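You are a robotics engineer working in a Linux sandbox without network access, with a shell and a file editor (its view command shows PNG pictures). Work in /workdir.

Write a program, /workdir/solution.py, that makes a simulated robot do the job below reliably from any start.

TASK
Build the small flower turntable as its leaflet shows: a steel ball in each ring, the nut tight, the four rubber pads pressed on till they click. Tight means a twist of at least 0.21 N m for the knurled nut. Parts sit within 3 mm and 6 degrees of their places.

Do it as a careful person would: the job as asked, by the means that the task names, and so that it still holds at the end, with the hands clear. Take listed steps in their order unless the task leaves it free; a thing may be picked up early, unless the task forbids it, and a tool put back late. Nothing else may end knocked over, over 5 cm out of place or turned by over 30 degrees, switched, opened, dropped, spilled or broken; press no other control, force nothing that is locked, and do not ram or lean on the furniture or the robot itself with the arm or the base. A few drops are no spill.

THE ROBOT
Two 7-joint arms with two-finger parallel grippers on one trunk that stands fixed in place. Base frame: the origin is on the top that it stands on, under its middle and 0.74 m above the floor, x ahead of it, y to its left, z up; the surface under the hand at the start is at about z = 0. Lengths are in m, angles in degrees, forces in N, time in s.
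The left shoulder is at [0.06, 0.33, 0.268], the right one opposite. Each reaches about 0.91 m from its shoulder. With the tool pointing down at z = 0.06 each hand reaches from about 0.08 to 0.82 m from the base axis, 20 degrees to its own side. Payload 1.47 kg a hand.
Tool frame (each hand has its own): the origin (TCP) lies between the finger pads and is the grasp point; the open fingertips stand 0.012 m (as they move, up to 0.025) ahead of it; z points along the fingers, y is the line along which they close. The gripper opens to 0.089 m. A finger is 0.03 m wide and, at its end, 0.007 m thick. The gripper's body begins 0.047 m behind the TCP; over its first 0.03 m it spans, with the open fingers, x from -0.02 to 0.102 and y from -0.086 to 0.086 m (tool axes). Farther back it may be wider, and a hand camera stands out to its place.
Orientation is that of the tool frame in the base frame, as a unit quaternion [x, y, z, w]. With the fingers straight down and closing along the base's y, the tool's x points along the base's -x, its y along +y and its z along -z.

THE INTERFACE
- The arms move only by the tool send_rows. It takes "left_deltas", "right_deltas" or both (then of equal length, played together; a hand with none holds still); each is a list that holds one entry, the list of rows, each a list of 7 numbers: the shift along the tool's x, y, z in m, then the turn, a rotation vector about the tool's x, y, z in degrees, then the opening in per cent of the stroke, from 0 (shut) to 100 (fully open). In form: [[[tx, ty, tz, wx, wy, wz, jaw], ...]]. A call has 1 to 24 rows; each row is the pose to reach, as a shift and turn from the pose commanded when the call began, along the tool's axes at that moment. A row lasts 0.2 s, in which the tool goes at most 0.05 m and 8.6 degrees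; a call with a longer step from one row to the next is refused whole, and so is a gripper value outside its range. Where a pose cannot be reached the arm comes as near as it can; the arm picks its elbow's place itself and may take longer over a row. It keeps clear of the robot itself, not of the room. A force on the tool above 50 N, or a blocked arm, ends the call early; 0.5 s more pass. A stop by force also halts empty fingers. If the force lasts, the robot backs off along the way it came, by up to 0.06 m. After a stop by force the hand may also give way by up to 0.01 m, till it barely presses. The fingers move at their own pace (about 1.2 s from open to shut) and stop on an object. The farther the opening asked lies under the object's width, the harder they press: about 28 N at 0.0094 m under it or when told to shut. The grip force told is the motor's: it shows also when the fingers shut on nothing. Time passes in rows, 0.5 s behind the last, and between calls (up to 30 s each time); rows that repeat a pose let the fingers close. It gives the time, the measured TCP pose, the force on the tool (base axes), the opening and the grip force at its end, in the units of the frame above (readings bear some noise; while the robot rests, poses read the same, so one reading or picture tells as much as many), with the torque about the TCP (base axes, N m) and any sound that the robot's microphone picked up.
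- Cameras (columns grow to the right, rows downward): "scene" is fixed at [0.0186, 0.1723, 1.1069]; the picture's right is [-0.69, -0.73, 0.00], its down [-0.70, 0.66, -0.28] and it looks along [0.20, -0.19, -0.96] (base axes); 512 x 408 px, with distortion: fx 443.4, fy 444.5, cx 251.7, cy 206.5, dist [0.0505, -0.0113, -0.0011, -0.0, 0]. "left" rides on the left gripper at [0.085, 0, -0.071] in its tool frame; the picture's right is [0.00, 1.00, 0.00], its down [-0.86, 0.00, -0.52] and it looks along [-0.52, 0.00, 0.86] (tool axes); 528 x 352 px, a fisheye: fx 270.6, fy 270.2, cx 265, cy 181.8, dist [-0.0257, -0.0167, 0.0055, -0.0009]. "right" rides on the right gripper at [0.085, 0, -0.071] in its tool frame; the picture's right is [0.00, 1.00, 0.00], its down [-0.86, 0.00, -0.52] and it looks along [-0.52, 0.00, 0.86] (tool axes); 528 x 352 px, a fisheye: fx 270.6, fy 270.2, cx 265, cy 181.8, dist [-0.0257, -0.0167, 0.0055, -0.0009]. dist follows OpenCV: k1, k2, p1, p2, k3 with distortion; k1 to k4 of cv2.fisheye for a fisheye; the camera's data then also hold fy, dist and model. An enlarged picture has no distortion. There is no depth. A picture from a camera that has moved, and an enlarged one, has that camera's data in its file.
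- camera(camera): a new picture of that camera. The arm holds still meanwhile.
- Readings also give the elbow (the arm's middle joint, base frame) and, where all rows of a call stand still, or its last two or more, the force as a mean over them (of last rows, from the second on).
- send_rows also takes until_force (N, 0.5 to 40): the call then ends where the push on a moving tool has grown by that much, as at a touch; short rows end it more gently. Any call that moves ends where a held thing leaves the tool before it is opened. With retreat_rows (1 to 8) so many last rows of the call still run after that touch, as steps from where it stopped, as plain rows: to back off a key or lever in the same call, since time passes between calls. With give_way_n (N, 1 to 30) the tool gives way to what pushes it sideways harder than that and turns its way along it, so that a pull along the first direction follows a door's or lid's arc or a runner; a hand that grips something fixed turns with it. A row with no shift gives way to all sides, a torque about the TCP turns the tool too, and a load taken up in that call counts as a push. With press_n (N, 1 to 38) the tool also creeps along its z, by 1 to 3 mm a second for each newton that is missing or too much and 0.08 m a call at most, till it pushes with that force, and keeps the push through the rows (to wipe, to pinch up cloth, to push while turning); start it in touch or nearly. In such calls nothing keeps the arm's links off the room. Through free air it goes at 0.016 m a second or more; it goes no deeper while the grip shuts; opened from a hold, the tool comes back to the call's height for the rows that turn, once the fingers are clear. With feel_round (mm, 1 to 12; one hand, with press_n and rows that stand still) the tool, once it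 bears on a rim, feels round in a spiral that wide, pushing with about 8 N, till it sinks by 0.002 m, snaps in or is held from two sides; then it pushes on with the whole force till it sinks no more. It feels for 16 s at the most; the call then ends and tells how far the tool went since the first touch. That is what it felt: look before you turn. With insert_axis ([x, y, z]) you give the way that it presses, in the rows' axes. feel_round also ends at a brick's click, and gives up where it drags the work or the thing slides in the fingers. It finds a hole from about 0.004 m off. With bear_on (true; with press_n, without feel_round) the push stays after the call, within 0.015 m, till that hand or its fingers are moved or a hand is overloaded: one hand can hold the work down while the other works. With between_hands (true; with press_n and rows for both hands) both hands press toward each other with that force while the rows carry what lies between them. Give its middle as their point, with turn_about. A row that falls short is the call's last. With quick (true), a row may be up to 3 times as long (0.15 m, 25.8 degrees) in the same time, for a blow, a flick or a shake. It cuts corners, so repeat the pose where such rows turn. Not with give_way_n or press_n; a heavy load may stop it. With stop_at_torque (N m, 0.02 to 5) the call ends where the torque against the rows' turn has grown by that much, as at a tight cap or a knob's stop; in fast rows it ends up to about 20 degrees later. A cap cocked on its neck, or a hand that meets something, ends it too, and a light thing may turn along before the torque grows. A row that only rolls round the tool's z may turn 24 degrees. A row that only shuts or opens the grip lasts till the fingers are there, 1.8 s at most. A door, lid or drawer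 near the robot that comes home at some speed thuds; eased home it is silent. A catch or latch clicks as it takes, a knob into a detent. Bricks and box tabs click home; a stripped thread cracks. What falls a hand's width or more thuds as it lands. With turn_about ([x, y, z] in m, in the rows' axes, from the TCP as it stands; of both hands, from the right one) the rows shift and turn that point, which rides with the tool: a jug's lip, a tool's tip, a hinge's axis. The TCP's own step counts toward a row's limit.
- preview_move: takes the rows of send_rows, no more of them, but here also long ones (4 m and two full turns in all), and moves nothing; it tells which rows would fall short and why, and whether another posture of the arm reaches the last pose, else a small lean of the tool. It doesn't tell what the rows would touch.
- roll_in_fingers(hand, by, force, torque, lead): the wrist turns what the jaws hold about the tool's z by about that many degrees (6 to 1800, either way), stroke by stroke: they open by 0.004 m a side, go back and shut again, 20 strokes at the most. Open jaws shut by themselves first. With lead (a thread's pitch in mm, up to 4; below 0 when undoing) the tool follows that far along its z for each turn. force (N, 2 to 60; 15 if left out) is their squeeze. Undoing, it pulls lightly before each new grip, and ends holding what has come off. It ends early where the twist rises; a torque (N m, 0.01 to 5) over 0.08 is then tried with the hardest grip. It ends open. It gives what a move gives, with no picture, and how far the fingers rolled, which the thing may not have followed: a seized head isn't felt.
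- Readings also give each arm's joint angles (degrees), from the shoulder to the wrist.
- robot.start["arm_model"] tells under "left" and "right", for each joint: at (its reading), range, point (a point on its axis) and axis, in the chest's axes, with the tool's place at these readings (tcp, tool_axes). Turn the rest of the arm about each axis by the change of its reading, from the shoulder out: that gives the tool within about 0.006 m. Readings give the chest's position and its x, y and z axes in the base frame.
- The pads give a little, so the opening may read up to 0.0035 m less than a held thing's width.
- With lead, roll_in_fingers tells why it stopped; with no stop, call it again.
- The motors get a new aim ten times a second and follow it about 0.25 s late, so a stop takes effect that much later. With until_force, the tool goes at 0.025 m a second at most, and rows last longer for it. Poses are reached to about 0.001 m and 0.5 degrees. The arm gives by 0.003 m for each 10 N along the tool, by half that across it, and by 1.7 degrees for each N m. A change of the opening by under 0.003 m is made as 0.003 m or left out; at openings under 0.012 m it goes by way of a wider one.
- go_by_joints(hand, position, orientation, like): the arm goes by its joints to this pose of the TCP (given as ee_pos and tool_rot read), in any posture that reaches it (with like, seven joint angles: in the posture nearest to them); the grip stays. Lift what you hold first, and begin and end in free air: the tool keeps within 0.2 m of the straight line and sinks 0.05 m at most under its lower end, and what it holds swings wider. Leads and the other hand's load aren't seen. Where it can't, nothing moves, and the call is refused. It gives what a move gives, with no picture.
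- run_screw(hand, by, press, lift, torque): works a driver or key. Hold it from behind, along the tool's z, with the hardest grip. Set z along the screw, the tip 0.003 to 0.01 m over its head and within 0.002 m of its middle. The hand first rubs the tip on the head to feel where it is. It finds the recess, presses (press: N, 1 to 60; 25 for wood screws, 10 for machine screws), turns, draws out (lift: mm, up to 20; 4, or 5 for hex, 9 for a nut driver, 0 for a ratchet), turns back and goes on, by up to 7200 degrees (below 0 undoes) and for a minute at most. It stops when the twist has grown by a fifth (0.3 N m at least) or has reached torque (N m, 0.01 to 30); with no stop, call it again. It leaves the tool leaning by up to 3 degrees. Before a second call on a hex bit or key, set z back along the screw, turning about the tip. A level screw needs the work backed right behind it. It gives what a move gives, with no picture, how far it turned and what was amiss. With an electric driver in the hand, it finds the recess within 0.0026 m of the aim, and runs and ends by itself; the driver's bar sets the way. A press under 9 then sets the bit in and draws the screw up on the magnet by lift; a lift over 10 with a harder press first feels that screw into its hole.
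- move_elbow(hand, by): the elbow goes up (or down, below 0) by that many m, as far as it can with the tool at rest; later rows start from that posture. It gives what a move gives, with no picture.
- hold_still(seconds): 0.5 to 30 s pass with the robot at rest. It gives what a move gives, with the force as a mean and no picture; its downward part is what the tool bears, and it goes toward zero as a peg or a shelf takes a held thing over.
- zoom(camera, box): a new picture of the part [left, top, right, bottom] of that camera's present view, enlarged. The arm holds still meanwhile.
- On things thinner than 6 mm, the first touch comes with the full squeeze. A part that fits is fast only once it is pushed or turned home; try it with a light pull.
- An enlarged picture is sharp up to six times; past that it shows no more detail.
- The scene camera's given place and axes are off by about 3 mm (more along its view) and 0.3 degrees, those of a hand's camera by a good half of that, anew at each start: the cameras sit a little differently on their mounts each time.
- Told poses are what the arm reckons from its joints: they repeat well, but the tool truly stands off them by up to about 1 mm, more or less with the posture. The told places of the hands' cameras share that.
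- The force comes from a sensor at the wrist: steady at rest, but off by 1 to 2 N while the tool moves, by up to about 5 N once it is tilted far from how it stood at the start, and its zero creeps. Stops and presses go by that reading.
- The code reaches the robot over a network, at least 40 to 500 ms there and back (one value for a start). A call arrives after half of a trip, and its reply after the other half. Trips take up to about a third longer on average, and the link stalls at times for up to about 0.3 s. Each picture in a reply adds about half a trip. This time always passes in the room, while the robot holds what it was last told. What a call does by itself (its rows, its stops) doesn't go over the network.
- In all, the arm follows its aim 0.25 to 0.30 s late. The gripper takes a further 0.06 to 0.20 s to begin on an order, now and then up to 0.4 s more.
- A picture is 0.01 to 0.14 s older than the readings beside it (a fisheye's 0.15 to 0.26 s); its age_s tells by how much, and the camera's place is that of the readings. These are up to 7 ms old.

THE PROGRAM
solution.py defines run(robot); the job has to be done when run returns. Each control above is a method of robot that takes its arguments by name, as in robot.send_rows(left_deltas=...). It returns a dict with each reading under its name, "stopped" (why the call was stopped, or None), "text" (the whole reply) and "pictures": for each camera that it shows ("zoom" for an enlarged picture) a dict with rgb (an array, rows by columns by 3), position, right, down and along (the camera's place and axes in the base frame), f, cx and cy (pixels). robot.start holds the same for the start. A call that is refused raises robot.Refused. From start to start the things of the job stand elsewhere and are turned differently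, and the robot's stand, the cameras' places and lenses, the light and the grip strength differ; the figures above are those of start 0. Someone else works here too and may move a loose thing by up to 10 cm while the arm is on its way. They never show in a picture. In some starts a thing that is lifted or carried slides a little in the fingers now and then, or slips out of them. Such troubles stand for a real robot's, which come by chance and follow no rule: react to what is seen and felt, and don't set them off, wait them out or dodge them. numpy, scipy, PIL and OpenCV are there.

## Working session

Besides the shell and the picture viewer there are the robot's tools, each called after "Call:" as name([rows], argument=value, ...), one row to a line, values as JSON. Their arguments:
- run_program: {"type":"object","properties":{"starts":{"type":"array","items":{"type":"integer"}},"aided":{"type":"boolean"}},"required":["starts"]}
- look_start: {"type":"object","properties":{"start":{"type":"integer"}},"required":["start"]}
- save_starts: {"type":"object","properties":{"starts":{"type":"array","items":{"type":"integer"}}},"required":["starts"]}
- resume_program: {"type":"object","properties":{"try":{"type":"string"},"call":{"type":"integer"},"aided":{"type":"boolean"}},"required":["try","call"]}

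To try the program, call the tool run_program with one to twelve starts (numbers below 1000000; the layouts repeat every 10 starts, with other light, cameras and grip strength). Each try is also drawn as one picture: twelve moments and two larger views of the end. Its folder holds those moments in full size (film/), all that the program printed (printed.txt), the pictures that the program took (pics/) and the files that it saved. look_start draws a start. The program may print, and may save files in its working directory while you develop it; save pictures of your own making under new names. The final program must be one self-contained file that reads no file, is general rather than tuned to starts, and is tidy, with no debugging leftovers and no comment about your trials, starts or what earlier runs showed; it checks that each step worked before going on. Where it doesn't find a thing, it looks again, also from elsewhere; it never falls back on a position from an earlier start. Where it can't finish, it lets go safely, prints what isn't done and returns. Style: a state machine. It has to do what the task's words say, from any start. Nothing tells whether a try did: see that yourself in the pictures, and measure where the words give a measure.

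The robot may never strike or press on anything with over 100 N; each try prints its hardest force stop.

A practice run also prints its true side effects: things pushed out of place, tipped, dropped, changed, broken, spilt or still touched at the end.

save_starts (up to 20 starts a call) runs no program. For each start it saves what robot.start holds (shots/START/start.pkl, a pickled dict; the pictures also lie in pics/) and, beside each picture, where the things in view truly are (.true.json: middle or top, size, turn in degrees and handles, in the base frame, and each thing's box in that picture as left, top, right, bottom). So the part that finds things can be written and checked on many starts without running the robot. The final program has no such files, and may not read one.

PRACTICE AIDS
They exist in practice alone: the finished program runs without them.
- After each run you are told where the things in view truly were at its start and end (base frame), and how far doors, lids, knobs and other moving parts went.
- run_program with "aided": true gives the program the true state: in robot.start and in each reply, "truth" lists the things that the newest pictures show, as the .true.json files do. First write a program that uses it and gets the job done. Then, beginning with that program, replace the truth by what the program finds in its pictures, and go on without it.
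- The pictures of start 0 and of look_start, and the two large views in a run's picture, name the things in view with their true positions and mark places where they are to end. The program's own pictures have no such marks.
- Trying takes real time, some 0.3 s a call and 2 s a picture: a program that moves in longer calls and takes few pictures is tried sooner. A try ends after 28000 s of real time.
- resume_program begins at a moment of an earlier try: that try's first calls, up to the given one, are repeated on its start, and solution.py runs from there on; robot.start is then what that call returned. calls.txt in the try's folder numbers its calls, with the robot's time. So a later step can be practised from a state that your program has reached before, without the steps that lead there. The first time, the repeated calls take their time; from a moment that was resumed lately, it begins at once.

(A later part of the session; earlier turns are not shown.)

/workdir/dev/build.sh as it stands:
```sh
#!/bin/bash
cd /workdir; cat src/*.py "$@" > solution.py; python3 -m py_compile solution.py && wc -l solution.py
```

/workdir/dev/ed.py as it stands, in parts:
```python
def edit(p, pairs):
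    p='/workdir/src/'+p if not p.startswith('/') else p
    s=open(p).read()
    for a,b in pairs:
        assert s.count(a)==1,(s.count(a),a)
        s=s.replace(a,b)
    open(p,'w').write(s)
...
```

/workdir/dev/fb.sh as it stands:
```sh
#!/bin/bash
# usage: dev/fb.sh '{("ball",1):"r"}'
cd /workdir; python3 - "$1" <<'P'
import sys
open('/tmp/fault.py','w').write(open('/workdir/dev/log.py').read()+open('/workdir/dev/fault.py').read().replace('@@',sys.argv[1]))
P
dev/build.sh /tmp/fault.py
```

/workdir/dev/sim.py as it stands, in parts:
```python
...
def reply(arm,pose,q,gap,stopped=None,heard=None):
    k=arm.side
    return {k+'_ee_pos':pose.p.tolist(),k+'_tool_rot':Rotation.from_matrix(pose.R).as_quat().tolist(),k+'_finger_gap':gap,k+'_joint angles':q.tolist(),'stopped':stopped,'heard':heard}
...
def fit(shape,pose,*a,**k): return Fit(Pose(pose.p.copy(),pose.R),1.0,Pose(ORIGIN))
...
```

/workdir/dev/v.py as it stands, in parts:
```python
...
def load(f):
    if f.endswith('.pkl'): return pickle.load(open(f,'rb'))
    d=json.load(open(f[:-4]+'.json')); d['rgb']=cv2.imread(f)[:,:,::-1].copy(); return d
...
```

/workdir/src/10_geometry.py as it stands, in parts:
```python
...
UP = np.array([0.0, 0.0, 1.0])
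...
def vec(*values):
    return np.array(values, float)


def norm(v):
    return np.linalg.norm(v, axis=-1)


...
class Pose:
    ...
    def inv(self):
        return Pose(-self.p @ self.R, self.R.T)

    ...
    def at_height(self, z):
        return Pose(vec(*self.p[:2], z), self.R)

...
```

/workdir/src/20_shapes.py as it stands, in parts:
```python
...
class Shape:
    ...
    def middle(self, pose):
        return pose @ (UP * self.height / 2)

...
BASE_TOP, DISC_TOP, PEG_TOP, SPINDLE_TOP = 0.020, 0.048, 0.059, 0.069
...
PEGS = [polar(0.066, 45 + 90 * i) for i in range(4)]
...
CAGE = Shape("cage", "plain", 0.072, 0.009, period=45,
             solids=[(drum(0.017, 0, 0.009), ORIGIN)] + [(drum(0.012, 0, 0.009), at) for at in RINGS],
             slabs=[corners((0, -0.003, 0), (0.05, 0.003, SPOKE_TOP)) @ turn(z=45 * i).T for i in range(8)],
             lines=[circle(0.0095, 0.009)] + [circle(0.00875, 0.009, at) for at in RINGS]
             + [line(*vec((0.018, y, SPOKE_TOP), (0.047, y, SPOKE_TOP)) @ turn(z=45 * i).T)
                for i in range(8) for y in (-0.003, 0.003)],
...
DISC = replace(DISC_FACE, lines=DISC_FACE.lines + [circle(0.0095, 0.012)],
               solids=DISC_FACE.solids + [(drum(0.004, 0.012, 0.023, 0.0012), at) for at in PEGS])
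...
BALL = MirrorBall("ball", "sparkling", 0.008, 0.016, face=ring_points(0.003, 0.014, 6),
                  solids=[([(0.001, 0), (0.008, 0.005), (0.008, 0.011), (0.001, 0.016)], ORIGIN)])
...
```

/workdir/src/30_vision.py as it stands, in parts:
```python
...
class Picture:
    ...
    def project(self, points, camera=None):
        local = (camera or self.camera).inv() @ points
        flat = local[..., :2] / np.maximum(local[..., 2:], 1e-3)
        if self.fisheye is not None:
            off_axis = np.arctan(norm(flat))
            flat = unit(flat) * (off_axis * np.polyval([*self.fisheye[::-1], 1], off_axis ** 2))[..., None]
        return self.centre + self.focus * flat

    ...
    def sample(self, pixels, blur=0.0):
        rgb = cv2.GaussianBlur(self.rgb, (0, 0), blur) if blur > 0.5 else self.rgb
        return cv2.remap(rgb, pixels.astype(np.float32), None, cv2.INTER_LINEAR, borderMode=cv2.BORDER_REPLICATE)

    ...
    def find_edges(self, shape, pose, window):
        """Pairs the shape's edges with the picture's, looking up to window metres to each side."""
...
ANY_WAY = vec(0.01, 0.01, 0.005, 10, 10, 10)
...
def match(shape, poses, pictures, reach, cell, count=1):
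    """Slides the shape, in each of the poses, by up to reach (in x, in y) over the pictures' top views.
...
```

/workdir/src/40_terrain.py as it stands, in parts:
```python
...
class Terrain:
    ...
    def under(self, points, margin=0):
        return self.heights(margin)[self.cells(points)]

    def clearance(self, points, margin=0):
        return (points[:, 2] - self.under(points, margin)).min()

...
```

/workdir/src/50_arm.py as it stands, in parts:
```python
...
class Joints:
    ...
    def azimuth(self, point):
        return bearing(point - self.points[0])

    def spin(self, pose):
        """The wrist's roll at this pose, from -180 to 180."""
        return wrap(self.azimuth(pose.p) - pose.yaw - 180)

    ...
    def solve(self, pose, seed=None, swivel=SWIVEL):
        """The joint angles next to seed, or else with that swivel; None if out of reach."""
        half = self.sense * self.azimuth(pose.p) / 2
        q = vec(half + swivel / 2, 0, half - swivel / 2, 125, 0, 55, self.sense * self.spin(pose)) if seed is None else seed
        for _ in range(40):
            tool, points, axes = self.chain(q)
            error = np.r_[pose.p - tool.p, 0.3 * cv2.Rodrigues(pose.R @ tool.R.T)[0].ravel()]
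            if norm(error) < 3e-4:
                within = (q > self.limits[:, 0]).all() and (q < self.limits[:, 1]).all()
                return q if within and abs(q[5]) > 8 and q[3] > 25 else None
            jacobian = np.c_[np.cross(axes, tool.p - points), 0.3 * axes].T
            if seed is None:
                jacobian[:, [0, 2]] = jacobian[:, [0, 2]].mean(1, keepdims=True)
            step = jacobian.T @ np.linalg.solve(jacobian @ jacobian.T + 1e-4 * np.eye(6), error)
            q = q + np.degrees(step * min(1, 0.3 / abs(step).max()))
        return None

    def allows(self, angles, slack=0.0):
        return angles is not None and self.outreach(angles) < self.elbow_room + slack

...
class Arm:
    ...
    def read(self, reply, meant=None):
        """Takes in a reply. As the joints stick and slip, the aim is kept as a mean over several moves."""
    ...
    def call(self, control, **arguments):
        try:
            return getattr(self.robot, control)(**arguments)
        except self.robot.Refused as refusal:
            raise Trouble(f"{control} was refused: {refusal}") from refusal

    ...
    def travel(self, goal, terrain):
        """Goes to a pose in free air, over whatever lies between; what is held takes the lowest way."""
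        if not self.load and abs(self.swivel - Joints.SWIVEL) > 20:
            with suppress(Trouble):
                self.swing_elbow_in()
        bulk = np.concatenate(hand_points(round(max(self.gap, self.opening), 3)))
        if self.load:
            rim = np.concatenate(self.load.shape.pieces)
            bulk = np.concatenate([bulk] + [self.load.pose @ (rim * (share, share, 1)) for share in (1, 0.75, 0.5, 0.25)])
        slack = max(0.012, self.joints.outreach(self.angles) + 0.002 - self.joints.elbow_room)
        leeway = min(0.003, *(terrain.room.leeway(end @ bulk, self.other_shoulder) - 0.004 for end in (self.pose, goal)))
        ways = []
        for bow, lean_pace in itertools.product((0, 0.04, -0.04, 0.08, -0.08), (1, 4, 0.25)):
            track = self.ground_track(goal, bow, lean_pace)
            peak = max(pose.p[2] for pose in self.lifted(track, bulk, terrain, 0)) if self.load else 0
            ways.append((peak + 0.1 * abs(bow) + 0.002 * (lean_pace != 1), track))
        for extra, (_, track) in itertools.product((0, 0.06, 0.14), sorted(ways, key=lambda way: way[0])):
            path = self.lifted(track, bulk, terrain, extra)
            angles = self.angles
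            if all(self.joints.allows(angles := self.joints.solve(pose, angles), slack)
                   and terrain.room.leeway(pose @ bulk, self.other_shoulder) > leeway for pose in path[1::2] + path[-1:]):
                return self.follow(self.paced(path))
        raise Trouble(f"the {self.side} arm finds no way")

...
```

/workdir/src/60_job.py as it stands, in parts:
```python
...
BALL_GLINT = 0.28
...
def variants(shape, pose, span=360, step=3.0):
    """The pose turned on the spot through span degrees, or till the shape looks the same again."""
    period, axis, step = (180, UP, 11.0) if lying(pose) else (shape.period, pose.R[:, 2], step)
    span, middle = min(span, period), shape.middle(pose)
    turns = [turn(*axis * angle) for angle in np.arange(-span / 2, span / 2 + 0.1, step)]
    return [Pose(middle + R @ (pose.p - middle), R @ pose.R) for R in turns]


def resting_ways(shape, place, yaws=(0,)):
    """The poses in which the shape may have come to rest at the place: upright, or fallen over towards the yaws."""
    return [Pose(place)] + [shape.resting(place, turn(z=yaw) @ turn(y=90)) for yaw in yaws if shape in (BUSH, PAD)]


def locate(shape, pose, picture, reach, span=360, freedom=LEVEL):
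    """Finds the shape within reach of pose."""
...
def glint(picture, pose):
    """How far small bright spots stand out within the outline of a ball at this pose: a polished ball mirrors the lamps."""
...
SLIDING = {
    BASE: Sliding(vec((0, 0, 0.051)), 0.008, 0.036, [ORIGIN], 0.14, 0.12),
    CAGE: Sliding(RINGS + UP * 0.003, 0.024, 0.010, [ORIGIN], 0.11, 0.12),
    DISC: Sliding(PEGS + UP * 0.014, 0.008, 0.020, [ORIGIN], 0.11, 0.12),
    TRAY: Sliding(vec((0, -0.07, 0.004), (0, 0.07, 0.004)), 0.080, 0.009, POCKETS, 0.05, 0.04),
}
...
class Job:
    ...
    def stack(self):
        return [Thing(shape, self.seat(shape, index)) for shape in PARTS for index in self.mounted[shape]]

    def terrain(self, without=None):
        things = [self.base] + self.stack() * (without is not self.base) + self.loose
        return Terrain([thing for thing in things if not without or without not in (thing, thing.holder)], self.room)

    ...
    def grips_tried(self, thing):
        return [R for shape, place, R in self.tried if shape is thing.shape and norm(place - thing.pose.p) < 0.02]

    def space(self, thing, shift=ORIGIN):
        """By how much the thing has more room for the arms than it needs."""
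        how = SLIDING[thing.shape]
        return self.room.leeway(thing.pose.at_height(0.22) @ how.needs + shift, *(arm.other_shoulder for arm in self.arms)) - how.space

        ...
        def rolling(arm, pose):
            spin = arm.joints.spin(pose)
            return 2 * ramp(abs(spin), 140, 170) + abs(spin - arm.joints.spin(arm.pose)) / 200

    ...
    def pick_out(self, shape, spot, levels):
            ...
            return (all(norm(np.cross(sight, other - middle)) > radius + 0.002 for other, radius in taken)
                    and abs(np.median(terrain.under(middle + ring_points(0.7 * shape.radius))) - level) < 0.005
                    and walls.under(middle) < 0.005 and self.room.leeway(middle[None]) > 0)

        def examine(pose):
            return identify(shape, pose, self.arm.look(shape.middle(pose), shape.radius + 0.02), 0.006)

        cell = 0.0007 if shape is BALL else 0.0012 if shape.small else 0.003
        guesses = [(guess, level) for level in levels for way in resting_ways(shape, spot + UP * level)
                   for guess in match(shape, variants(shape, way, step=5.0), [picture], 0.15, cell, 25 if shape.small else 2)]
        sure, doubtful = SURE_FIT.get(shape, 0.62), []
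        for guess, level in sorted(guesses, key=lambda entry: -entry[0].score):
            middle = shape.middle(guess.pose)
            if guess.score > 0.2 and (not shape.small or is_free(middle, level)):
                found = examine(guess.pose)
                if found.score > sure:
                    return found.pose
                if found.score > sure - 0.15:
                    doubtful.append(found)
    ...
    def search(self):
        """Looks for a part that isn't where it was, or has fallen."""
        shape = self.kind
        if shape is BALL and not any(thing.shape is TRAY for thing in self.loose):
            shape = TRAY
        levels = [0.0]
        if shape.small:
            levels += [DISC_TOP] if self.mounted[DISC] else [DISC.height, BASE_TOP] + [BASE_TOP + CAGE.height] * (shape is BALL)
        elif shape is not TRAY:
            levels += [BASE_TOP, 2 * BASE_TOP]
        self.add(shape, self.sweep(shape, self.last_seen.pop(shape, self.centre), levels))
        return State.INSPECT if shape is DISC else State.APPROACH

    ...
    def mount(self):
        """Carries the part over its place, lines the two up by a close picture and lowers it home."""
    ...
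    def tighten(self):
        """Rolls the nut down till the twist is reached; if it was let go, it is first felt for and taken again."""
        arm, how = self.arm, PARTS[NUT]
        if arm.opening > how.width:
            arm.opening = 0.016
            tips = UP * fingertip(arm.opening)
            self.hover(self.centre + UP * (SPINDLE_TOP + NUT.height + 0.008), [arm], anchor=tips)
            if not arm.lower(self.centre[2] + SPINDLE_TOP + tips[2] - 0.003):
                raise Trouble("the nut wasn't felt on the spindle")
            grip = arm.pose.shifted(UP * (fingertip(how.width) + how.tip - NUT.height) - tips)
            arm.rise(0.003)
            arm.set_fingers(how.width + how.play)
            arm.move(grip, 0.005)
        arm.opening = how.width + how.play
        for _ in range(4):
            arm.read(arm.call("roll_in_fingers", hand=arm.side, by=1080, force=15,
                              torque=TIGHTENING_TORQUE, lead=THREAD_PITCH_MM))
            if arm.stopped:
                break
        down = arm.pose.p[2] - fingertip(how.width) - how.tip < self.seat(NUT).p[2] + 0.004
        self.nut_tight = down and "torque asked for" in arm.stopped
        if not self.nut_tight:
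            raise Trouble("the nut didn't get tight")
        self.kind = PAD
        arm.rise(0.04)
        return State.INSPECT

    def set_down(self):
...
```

```bash
cd /workdir && awk 'length>120 {print FILENAME":"FNR":"length": "$0}' src/*.py; cat dev/ed.py
```

```text
src/30_vision.py:95:122:         strips = [self.sample(normal + k * along[:, None]) for k in np.linspace(-1, 1, 5) * np.clip(0.0006 * scale, 1, 4)]
src/30_vision.py:136:123:         return [(picture, *picture.find_edges(shape, picture.camera @ mount.inv() @ picture.camera.inv() @ placed, window))
src/30_vision.py:141:123:         return np.concatenate([((picture.project(placed @ points, picture.camera @ mount) - pixels) * across).sum(1)[found]
src/40_terrain.py:84:122:             self.widened[margin] = cv2.dilate(self.widened[0], cv2.getStructuringElement(cv2.MORPH_ELLIPSE, (size, size)))
src/40_terrain.py:103:135:             if leeway < max(2 * margin, 0.004) or self.clearance(fingers, margin) < -give or self.clearance(body, margin) < margin / 2:
src/50_arm.py:46:124:         q = vec(half + swivel / 2, 0, half - swivel / 2, 125, 0, 55, self.sense * self.spin(pose)) if seed is None else seed
src/50_arm.py:100:124:         self.pose = Pose(vec(*reply[f"{self.side}_ee_pos"]), Rotation.from_quat(reply[f"{self.side}_tool_rot"]).as_matrix())
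src/50_arm.py:216:122:             bulk = np.concatenate([bulk] + [self.load.pose @ (rim * (share, share, 1)) for share in (1, 0.75, 0.5, 0.25)])
src/50_arm.py:218:121:         leeway = min(0.003, *(terrain.room.leeway(end @ bulk, self.other_shoulder) - 0.004 for end in (self.pose, goal)))
src/50_arm.py:228:122:                    and terrain.room.leeway(pose @ bulk, self.other_shoulder) > leeway for pose in path[1::2] + path[-1:]):
src/50_arm.py:240:141:         count = int(max((norm(goal.p - self.pose.p) + 2 * abs(bow)) / 0.01, abs(spins[1] - spins[0]) / 4, norm(leans[1] - leans[0]) / 2)) + 2
src/50_arm.py:254:122:         needed = vec(*[pose.p[2] - min(terrain.clearance(pose @ bulk, 0.01) - headroom, (pose @ bulk)[:, 2].min() - least)
src/50_arm.py:287:130:         return self.picture(self.call("zoom", camera=self.side, box=[u - half, v - half, u + half, v + half])["pictures"]["zoom"])
src/60_job.py:54:131:         fits += [fit(shape, rough.pose, [picture], ANY_WAY, reach / 3) for rough in match(shape, poses, [picture], reach, cell, 2)]
src/60_job.py:83:124:     """How far small bright spots stand out within the outline of a ball at this pose: a polished ball mirrors the lamps."""
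src/60_job.py:106:125:     """Whether the part is seen at this pose. In doubt, a ball may be perched on a rim; the nut may be high on its thread."""
src/60_job.py:108:133:         return glint(picture, pose) > BALL_GLINT and not (doubt and norm(locate(BALL, pose, picture, 0.014).pose.p - pose.p) > 0.005)
src/60_job.py:265:135:         return self.room.leeway(thing.pose.at_height(0.22) @ how.needs + shift, *(arm.other_shoulder for arm in self.arms)) - how.space
src/60_job.py:268:126:         return thing.shape in SLIDING and self.space(thing) < 0 and self.slid[thing.shape] < SLIDING[thing.shape].limit - 0.01
src/60_job.py:279:130:         return left + ["tightening the nut"] * (not self.nut_tight) + ["pressing the pads home"] * (len(self.clicked) < len(PEGS))
src/60_job.py:311:122:         queue = sorted((price + rolling(arm, pose), False, index) for index, (price, arm, pose, *_) in enumerate(options))
src/60_job.py:364:130:         taken = [(thing.shape.middle(thing.pose), thing.shape.radius) for thing in self.loose + self.stack() if thing.shape.small]
src/60_job.py:380:126:                    for guess in match(shape, variants(shape, way, step=5.0), [picture], 0.15, cell, 25 if shape.small else 2)]
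src/60_job.py:458:122:             return [found.pose for found in match(shape, poses, pictures, (0.29, 0.58), cell, count) if found.score > 0.2]
src/60_job.py:565:128:             levels += [DISC_TOP] if self.mounted[DISC] else [DISC.height, BASE_TOP] + [BASE_TOP + CAGE.height] * (shape is BALL)
src/60_job.py:577:133:         part = min(known, key=lambda thing: (len(self.grips_tried(thing)), bool(thing.holder), self.room.leeway(thing.pose.p[None])))
src/60_job.py:606:127:         yaws, leans, offsets, lifts = range(0, 360, 10), (0, 6, 12, 18, 24), (0, -0.005, 0.005, -0.01, 0.01), (0, 0.003, 0.006)
src/60_job.py:679:141:         free = [shift for shift in shifts if not any(others.under(outline + shift * share, 0.008).any() for share in np.arange(1, 0, -0.15))]
src/60_job.py:720:134:             price = 400 * abs(aside) + 20 * length + sum(4 for margin in (0.02, 0.03) if others.under(place, margin) > ground + 0.004)
def edit(p, pairs):
    p='/workdir/src/'+p if not p.startswith('/') else p
    s=open(p).read()
    for a,b in pairs:
        assert s.count(a)==1,(s.count(a),a)
        s=s.replace(a,b)
    open(p,'w').write(s)
def between(p, a, b, new):
    p='/workdir/src/'+p if not p.startswith('/') else p
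    s=open(p).read(); assert s.count(a)==1,(s.count(a),a)
    i=s.index(a); j=s.index(b,i+len(a)) if b else len(s)
    open(p,'w').write(s[:i]+new+s[j:])
```

```bash
cd /workdir && cp -r src /tmp/src_before_tidy && cat > /tmp/t.py <<'E'
exec(open('/workdir/dev/ed.py').read())
edit('30_vision.py',[
("""        strips = [self.sample(normal + k * along[:, None]) for k in np.linspace(-1, 1, 5) * np.clip(0.0006 * scale, 1, 4)]
""","""        spread = np.linspace(-1, 1, 5) * np.clip(0.0006 * scale, 1, 4)
        strips = [self.sample(normal + k * along[:, None]) for k in spread]
"""),
("""        return [(picture, *picture.find_edges(shape, picture.camera @ mount.inv() @ picture.camera.inv() @ placed, window))
                for picture in pictures]
""","""        as_seen = [picture.camera @ mount.inv() @ picture.camera.inv() @ placed for picture in pictures]
        return [(picture, *picture.find_edges(shape, seen, window)) for picture, seen in zip(pictures, as_seen)]
"""),
("""        return np.concatenate([((picture.project(placed @ points, picture.camera @ mount) - pixels) * across).sum(1)[found]
                               for picture, points, pixels, across, found in pairs])
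""","""        offsets = [((picture.project(placed @ points, picture.camera @ mount) - pixels) * across).sum(1)[found]
                   for picture, points, pixels, across, found in pairs]
        return np.concatenate(offsets)
"""),
])
edit('40_terrain.py',[
("""            self.widened[margin] = cv2.dilate(self.widened[0], cv2.getStructuringElement(cv2.MORPH_ELLIPSE, (size, size)))
""","""            brush = cv2.getStructuringElement(cv2.MORPH_ELLIPSE, (size, size))
            self.widened[margin] = cv2.dilate(self.widened[0], brush)
"""),
("""            if leeway < max(2 * margin, 0.004) or self.clearance(fingers, margin) < -give or self.clearance(body, margin) < margin / 2:
""","""            if (leeway < max(2 * margin, 0.004) or self.clearance(fingers, margin) < -give
                    or self.clearance(body, margin) < margin / 2):
"""),
])
edit('50_arm.py',[
("""        q = vec(half + swivel / 2, 0, half - swivel / 2, 125, 0, 55, self.sense * self.spin(pose)) if seed is None else seed
""","""        usual = vec(half + swivel / 2, 0, half - swivel / 2, 125, 0, 55, self.sense * self.spin(pose))
        q = usual if seed is None else seed
"""),
("""        self.pose = Pose(vec(*reply[f"{self.side}_ee_pos"]), Rotation.from_quat(reply[f"{self.side}_tool_rot"]).as_matrix())
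""","""        axes = Rotation.from_quat(reply[f"{self.side}_tool_rot"]).as_matrix()
        self.pose = Pose(vec(*reply[f"{self.side}_ee_pos"]), axes)
"""),
("""            bulk = np.concatenate([bulk] + [self.load.pose @ (rim * (share, share, 1)) for share in (1, 0.75, 0.5, 0.25)])
""","""            filled = np.concatenate([rim * (share, share, 1) for share in (1, 0.75, 0.5, 0.25)])
            bulk = np.concatenate([bulk, self.load.pose @ filled])
"""),
("""        leeway = min(0.003, *(terrain.room.leeway(end @ bulk, self.other_shoulder) - 0.004 for end in (self.pose, goal)))
        ways = []
""","""
        def leeway(pose):
            return terrain.room.leeway(pose @ bulk, self.other_shoulder)

        least = min(0.003, leeway(self.pose) - 0.004, leeway(goal) - 0.004)
        ways = []
"""),
("""            if all(self.joints.allows(angles := self.joints.solve(pose, angles), slack)
                   and terrain.room.leeway(pose @ bulk, self.other_shoulder) > leeway for pose in path[1::2] + path[-1:]):
""","""            if all(self.joints.allows(angles := self.joints.solve(pose, angles), slack) and leeway(pose) > least
                   for pose in path[1::2] + path[-1:]):
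"""),
("""        count = int(max((norm(goal.p - self.pose.p) + 2 * abs(bow)) / 0.01, abs(spins[1] - spins[0]) / 4, norm(leans[1] - leans[0]) / 2)) + 2
""","""        length = norm(goal.p - self.pose.p) + 2 * abs(bow)
        count = int(max(length / 0.01, abs(spins[1] - spins[0]) / 4, norm(leans[1] - leans[0]) / 2)) + 2
"""),
("""        needed = vec(*[pose.p[2] - min(terrain.clearance(pose @ bulk, 0.01) - headroom, (pose @ bulk)[:, 2].min() - least)
                       for pose in track]) + extra
""","""        spare = [min(terrain.clearance(pose @ bulk, 0.01) - headroom, (pose @ bulk)[:, 2].min() - least)
                 for pose in track]
        needed = vec(*(pose.p[2] for pose in track)) - spare + extra
"""),
("""        return self.picture(self.call("zoom", camera=self.side, box=[u - half, v - half, u + half, v + half])["pictures"]["zoom"])
""","""        reply = self.call("zoom", camera=self.side, box=[u - half, v - half, u + half, v + half])
        return self.picture(reply["pictures"]["zoom"])
"""),
])
edit('60_job.py',[
("""        fits += [fit(shape, rough.pose, [picture], ANY_WAY, reach / 3) for rough in match(shape, poses, [picture], reach, cell, 2)]
""","""        fits += [fit(shape, rough.pose, [picture], ANY_WAY, reach / 3)
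                 for rough in match(shape, poses, [picture], reach, cell, 2)]
"""),
('''"""How far small bright spots stand out within the outline of a ball at this pose: a polished ball mirrors the lamps."""''',
 '''"""How far bright spots stand out within the outline of a ball at this pose: a polished ball mirrors the lamps."""'''),
('''    """Whether the part is seen at this pose. In doubt, a ball may be perched on a rim; the nut may be high on its thread."""
    if shape is BALL:
        return glint(picture, pose) > BALL_GLINT and not (doubt and norm(locate(BALL, pose, picture, 0.014).pose.p - pose.p) > 0.005)
''','''    """Whether the part is seen at this pose; the nut may be high on its thread.

    In doubt, a ball is also located, since it may be perched on the rim of its ring.
    """
    if shape is BALL:
        if glint(picture, pose) <= BALL_GLINT:
            return False
        return not doubt or norm(locate(BALL, pose, picture, 0.014).pose.p - pose.p) <= 0.005
'''),
("""        return self.room.leeway(thing.pose.at_height(0.22) @ how.needs + shift, *(arm.other_shoulder for arm in self.arms)) - how.space
""","""        points = thing.pose.at_height(0.22) @ how.needs + shift
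        return self.room.leeway(points, *(arm.other_shoulder for arm in self.arms)) - how.space
"""),
("""        return thing.shape in SLIDING and self.space(thing) < 0 and self.slid[thing.shape] < SLIDING[thing.shape].limit - 0.01
""","""        shape = thing.shape
        return shape in SLIDING and self.space(thing) < 0 and self.slid[shape] < SLIDING[shape].limit - 0.01
"""),
("""        return left + ["tightening the nut"] * (not self.nut_tight) + ["pressing the pads home"] * (len(self.clicked) < len(PEGS))
""","""        if not self.nut_tight:
            left.append("tightening the nut")
        if len(self.clicked) < len(PEGS):
            left.append("pressing the pads home")
        return left
"""),
("""        queue = sorted((price + rolling(arm, pose), False, index) for index, (price, arm, pose, *_) in enumerate(options))
""","""        queue = sorted((price + rolling(arm, pose), False, index)
                       for index, (price, arm, pose, *_) in enumerate(options))
"""),
("""        taken = [(thing.shape.middle(thing.pose), thing.shape.radius) for thing in self.loose + self.stack() if thing.shape.small]
""","""        taken = [(thing.shape.middle(thing.pose), thing.shape.radius)
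                 for thing in self.loose + self.stack() if thing.shape.small]
"""),
("""        guesses = [(guess, level) for level in levels for way in resting_ways(shape, spot + UP * level)
                   for guess in match(shape, variants(shape, way, step=5.0), [picture], 0.15, cell, 25 if shape.small else 2)]
""","""        count = 25 if shape.small else 2
        guesses = [(guess, level) for level in levels for way in resting_ways(shape, spot + UP * level)
                   for guess in match(shape, variants(shape, way, step=5.0), [picture], 0.15, cell, count)]
"""),
("""            return [found.pose for found in match(shape, poses, pictures, (0.29, 0.58), cell, count) if found.score > 0.2]
""","""            fits = match(shape, poses, pictures, (0.29, 0.58), cell, count)
            return [found.pose for found in fits if found.score > 0.2]
"""),
("""        if shape.small:
            levels += [DISC_TOP] if self.mounted[DISC] else [DISC.height, BASE_TOP] + [BASE_TOP + CAGE.height] * (shape is BALL)
""","""        if shape.small and self.mounted[DISC]:
            levels += [DISC_TOP]
        elif shape.small:
            levels += [DISC.height, BASE_TOP] + [BASE_TOP + CAGE.height] * (shape is BALL)
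"""),
("""        part = min(known, key=lambda thing: (len(self.grips_tried(thing)), bool(thing.holder), self.room.leeway(thing.pose.p[None])))
""","""        part = min(known, key=lambda thing: (len(self.grips_tried(thing)), bool(thing.holder),
                                             self.room.leeway(thing.pose.p[None])))
"""),
("""        yaws, leans, offsets, lifts = range(0, 360, 10), (0, 6, 12, 18, 24), (0, -0.005, 0.005, -0.01, 0.01), (0, 0.003, 0.006)
""","""        yaws, leans = range(0, 360, 10), (0, 6, 12, 18, 24)
        offsets, lifts = (0, -0.005, 0.005, -0.01, 0.01), (0, 0.003, 0.006)
"""),
("""        free = [shift for shift in shifts if not any(others.under(outline + shift * share, 0.008).any() for share in np.arange(1, 0, -0.15))]
""","""        free = [shift for shift in shifts
                if not any(others.under(outline + shift * share, 0.008).any() for share in np.arange(1, 0, -0.15))]
"""),
("""            price = 400 * abs(aside) + 20 * length + sum(4 for margin in (0.02, 0.03) if others.under(place, margin) > ground + 0.004)
""","""            price = 400 * abs(aside) + 20 * length
            price += sum(4 for margin in (0.02, 0.03) if others.under(place, margin) > ground + 0.004)
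"""),
])
E
python3 /tmp/t.py && awk 'length>120 {print FILENAME":"FNR":"length": "$0}' src/*.py; dev/build.sh; sed -n 1,200p dev/sim.py | head -60
```

```text
1847 solution.py
# kinematic harness: tests planning only.  usage: sim.py first last [mode]
exec(open('/workdir/dev/v.py').read())
import traceback, collections
SURVEYS={}
for f in sorted(glob.glob('/workdir/runs/*/survey[23][0-9].pkl')):
    SURVEYS[int(f.split('start')[1].split('/')[0])%10]=f
SHAPES={s.name:s for s in (BUSH,CAGE,DISC,TRAY,NUT,WASHER,PAD,BALL)}
class Robot:
    class Refused(Exception): pass
    def __init__(s,layout): s.start=load(f'/workdir/shots/{17 if layout==7 else layout}/start.pkl')
def reply(arm,pose,q,gap,stopped=None,heard=None):
    k=arm.side
    return {k+'_ee_pos':pose.p.tolist(),k+'_tool_rot':Rotation.from_matrix(pose.R).as_quat().tolist(),k+'_finger_gap':gap,k+'_joint angles':q.tolist(),'stopped':stopped,'heard':heard}
def fake_call(arm,control,**k):
    job=arm.job; J=arm.joints; gap=arm.opening
    if arm.load: gap=arm.load_width
    elif sys._getframe(3).f_code.co_name=='close_on': gap=sys._getframe(3).f_locals['width']
    job.stat['calls']+=1
    if control=='hold_still': return {}
    if control=='go_by_joints':
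        q=vec(*k['like']); return reply(arm,Pose(vec(*k['position']),Rotation.from_quat(k['orientation']).as_matrix()),q,gap)
    if control=='roll_in_fingers':
        return reply(arm,arm.pose.shifted(-UP*0.007),arm.angles,0.042,'torque asked for')
    rows=k[arm.side+'_deltas'][0]; q=arm.angles; pose=arm.aim; assert 0<len(rows)<=24,len(rows)
    poses=[arm.aim@Pose(vec(*r[:3]),turn(*r[3:6])) for r in rows]
    for a,b in zip([pose]+poses,poses): assert norm(a.p-b.p)<=0.05 and norm(turn_vector(b.R@a.R.T))<=8.6
    stopped=None
    if 'until_force' in k and poses[-1].p[2]<pose.p[2]-0.002:
        f=sys._getframe(3)
        if f.f_code.co_name=='lower': f=f.f_back
        name=f.f_code.co_name
        back={'calibrate':0.005,'insert':0.003,'press':0.004 if k['until_force']<5 else 0.018,'set_down':0.008}.get(name)
        if name=='pick' and f.f_locals['drop'] is not None: back=0.004
        if back: poses=between(pose,poses[-1].shifted(UP*back),0.005); stopped='touch'
    lim=J.limits; J.limits=lim+np.outer((7,7,7,1.5,7,7,5),(-1,1))
    for p in poses:
        n=J.solve(p,q)
        if n is None: job.notes.append(f'IK {arm.side} {sys._getframe(3).f_code.co_name} {p.p} {q.round()}'); stopped='blocked'; break
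        q,pose=n,p
        job.stat['out']=max(job.stat['out'],J.outreach(q)-J.elbow_room)
    J.limits=lim
    return reply(arm,pose,q,gap,stopped,'snap')
Arm.call=fake_call
class FakePicture:
    def sees(s,p): return np.ones(len(p),bool)
Arm.look=lambda *a: FakePicture()
def fit(shape,pose,*a,**k): return Fit(Pose(pose.p.copy(),pose.R),1.0,Pose(ORIGIN))
locate=identify=fit
def sits_at(shape,pose,pic,doubt=False):
    job=CUR[0]
    if shape is BALL and pose.p[2]<0.015: return not any(norm(pose.p-job.tray_pose()@POCKETS[i])<0.01 for i in job.taken)
    return any(norm(job.seat(shape,i).p-pose.p)<0.002 for i in job.mounted[shape])
CUR=[None]
class SimJob(Job):
    def __init__(s,layout,seed,mode):
        Job.__init__(s,Robot(layout)); s.notes=[]; s.stat=collections.Counter(out=-1); s.taken=set(); CUR[0]=s
        for a in s.arms: a.job=s
        s.layout,s.rng,s.mode=layout,np.random.default_rng(seed),mode
    def tray_pose(s): return next(t.pose for t in s.loose if t.shape is TRAY)
    def forget(s,thing):
```

```bash
cd /workdir && cat > /tmp/t.py <<'E'
exec(open('/workdir/dev/ed.py').read())
edit('50_arm.py',[
("""        half = self.sense * self.azimuth(pose.p) / 2
        usual = vec(half + swivel / 2, 0, half - swivel / 2, 125, 0, 55, self.sense * self.spin(pose))
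        q = usual if seed is None else seed
""","""        q = seed
        if seed is None:
            half = self.sense * self.azimuth(pose.p) / 2
            q = vec(half + swivel / 2, 0, half - swivel / 2, 125, 0, 55, self.sense * self.spin(pose))
""")])
E
python3 /tmp/t.py && dev/build.sh && timeout 550 python3 dev/sim.py 0 9 none 2>&1 | tail -15
```

```text
1848 solution.py
0 L0  OK 13s out-0.008 slide ball block -0.078>-0.038; slide disc -0.020>0.010
1 L1  OK 13s out-0.075 slide disc -0.050>0.007
2 L2  OK 11s out-0.090 
3 L3  OK 12s out0.007 slide disc -0.055>0.014
4 L4  OK 12s out-0.091 
5 L5  OK 12s out-0.079 
6 L6  OK 12s out-0.082 
7 L7  OK 12s out-0.084 slide cage -0.060>0.010
8 L8  OK 13s out-0.007 [disc] APPROACH: the right arm finds no way.x2; slide disc -0.007>0.006
```

```bash
cd /workdir && head -20 dev/v.py; sed -n 60,120p dev/sim.py
```

```text
import sys,json,glob,pickle,time,os
exec(''.join(open(f).read() for f in sorted(glob.glob('/workdir/src/*.py'))))
np.set_printoptions(precision=4,suppress=True,linewidth=170)
def load(f):
    if f.endswith('.pkl'): return pickle.load(open(f,'rb'))
    d=json.load(open(f[:-4]+'.json')); d['rgb']=cv2.imread(f)[:,:,::-1].copy(); return d
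def truth(s):
    T=[]
    for f in glob.glob(f'/workdir/shots/{s}/pics/*.true.json'):
        for t in json.load(open(f))['things']:
            if not any(t['name']==u['name'] and t['centre']==u['centre'] for u in T): T.append(t)
    B=np.array([t['centre'] for t in T if t['name']=='steel ball'])
    if len(B)==8 and not any(t['name']=='ball block' for t in T):
        c=B.mean(0); ax=np.linalg.svd((B-c)[:,:2])[2][1]
        T.append(dict(name='ball block',centre=[c[0],c[1],0.007],foot_top_z=[0,0.014],yaw=bearing(ax)))
    return T
NAMES={'base':'green spindle base','bush':'brass bush','cage':'ball cage','ball':'steel ball','ball block':'ball block','disc':'plywood disc','washer':'thick washer','nut':'knurled nut','pad':'rubber pad'}
def overlay(pic,items,k=1.0,gain=1.0):
    im=(255*(pic.rgb[:,:,::-1]/255)**(1/gain)).astype('u1'); im=cv2.resize(im,None,fx=k,fy=k,interpolation=cv2.INTER_CUBIC)
    for shape,pose in items:
    def forget(s,thing):
        if thing.holder: s.taken.add(int(np.argmin(norm(thing.holder.pose@POCKETS-thing.pose.p))))
        Job.forget(s,thing)
    def survey(s):
        s.take(None)
        if s.base: return State.CALIBRATE
        d=load(SURVEYS[s.layout]); s.room=Room(d['heights'],d['walls']); s.base=Thing(BASE,Pose(d['centre']))
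        for n,p,R in d['loose']: s.add(SHAPES[n],Pose(p,R))
        for arm,wall in zip(s.arms,s.room.walls):
            arm.joints.elbow_room=max(0.45,abs(wall)-0.035)
            k=arm.joints.sense; arm.pose=arm.aim=Pose(vec(0.30,-0.33*k,0.52),tool_axes(-90*k)); arm.angles=arm.joints.solve(arm.pose)
        s.what=''
        if s.mode!='none':
            things=[t for t in s.loose if t.shape is not BALL]+[s.base]*2
            for _ in range(300):
                t=things[s.rng.integers(len(things))]
                if s.mode not in ('move',t.shape.name): continue
                sh=polar(s.rng.uniform(0.07,0.1),s.rng.uniform(0,360)); pts=t.pose@np.r_[t.shape.edges(UP)[0],t.shape.face]+sh
                if s.terrain(t).under(pts,0.012).max()==0 and s.room.leeway(pts)>0.0 and t.pose.p[0]+sh[0]>0.1:
                    s.relocate(t,t.pose.shifted(sh)); s.what=f'{t.shape.name}->{t.pose.p[:2].round(3)}'; break
        return State.CALIBRATE
    def slide(s):
        s.notes.append(f'slide {s.part.shape.name} {s.space(s.part):.3f}'); r=Job.slide(s); s.notes[-1]+=f'>{s.space(s.part):.3f}'; return r
_p=print
def one(seed,mode):
    global print
    L=sorted(SURVEYS)[seed%len(SURVEYS)]; job=SimJob(L,seed,mode); t=time.time()
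    print=lambda m: job.notes.append(f'[{job.kind.name}] {m}')
    try: job.run()
    except Exception: job.notes.append(traceback.format_exc()[-400:])
    print=_p
    notes=[f'{n}x{c}' if c>1 else n for n,c in collections.Counter(job.notes).items() if 'is built' not in n]
    print(seed,f'L{L}',job.what,'OK' if not job.undone() else 'FAIL',f"{time.time()-t:.0f}s out{job.stat['out']:.3f}",'; '.join(n[:110] if 'Error' not in n else n for n in notes[:5] if 'Not done' not in n),flush=True)
    return job
if sys.argv[0].endswith('sim.py'):
    for seed in range(int(sys.argv[1]),int(sys.argv[2])): one(seed,sys.argv[3])
```

```bash
cd /workdir && sed 's#/workdir/src/\*.py#/tmp/src_before_tidy/*.py#' dev/v.py > /tmp/v_old.py && sed 's#/workdir/dev/v.py#/tmp/v_old.py#' dev/sim.py > /tmp/sim.py && timeout 300 python3 /tmp/sim.py 8 10 none; timeout 200 python3 dev/sim.py 9 10 none
```

```text
8 L8  OK 14s out-0.007 [disc] APPROACH: the right arm finds no way.x2; slide disc -0.007>0.006
9 L9  OK 11s out-0.000 
9 L9  OK 11s out-0.000 
```

```bash
cd /workdir && for d in runs/043*; do echo "$d: $(cat $d/printed.txt | tr '\n' '|' | cut -c1-400)"; done; for d in runs/040*; do echo "$d: $(cat $d/printed.txt | tr '\n' '|' | cut -c1-400)"; done
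```

```text
runs/043_start50: The turntable is built.|
runs/043_start51: CALIBRATE: the turntable has been moved.|The turntable is built.|
runs/043_start52: The turntable is built.|
runs/043_start53: The turntable is built.|
runs/043_start54: PICK: the fingers didn't get down beside the cage.|The cage isn't where it was; looking for it.|The turntable is built.|
runs/043_start55: The bush isn't where it was; looking for it.|The turntable is built.|
runs/043_start56: The turntable is built.|
runs/043_start57: The turntable is built.|
runs/043_start58: The turntable is built.|
runs/043_start59: The turntable is built.|
runs/040_start40: PICK: the fingers didn't close on the pad.|The pad isn't where it was; looking for it.|The turntable is built.|
runs/040_start41: The turntable is built.|
runs/040_start42: The turntable is built.|
runs/040_start43: APPROACH: the right arm finds no way.|APPROACH: the right arm finds no way.|The turntable is built.|
runs/040_start44: The turntable is built.|
runs/040_start45: The turntable is built.|
runs/040_start46: The turntable is built.|
runs/040_start47: The turntable is built.|
runs/040_start48: APPROACH: the right arm finds no way.|APPROACH: the right arm finds no way.|The turntable is built.|
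runs/040_start49: The turntable is built.|
```

```bash
cd /workdir && dev/fb.sh '{"pad":(2,0.2),"ball":(2,0.2)}'
```

```text
1938 solution.py
```

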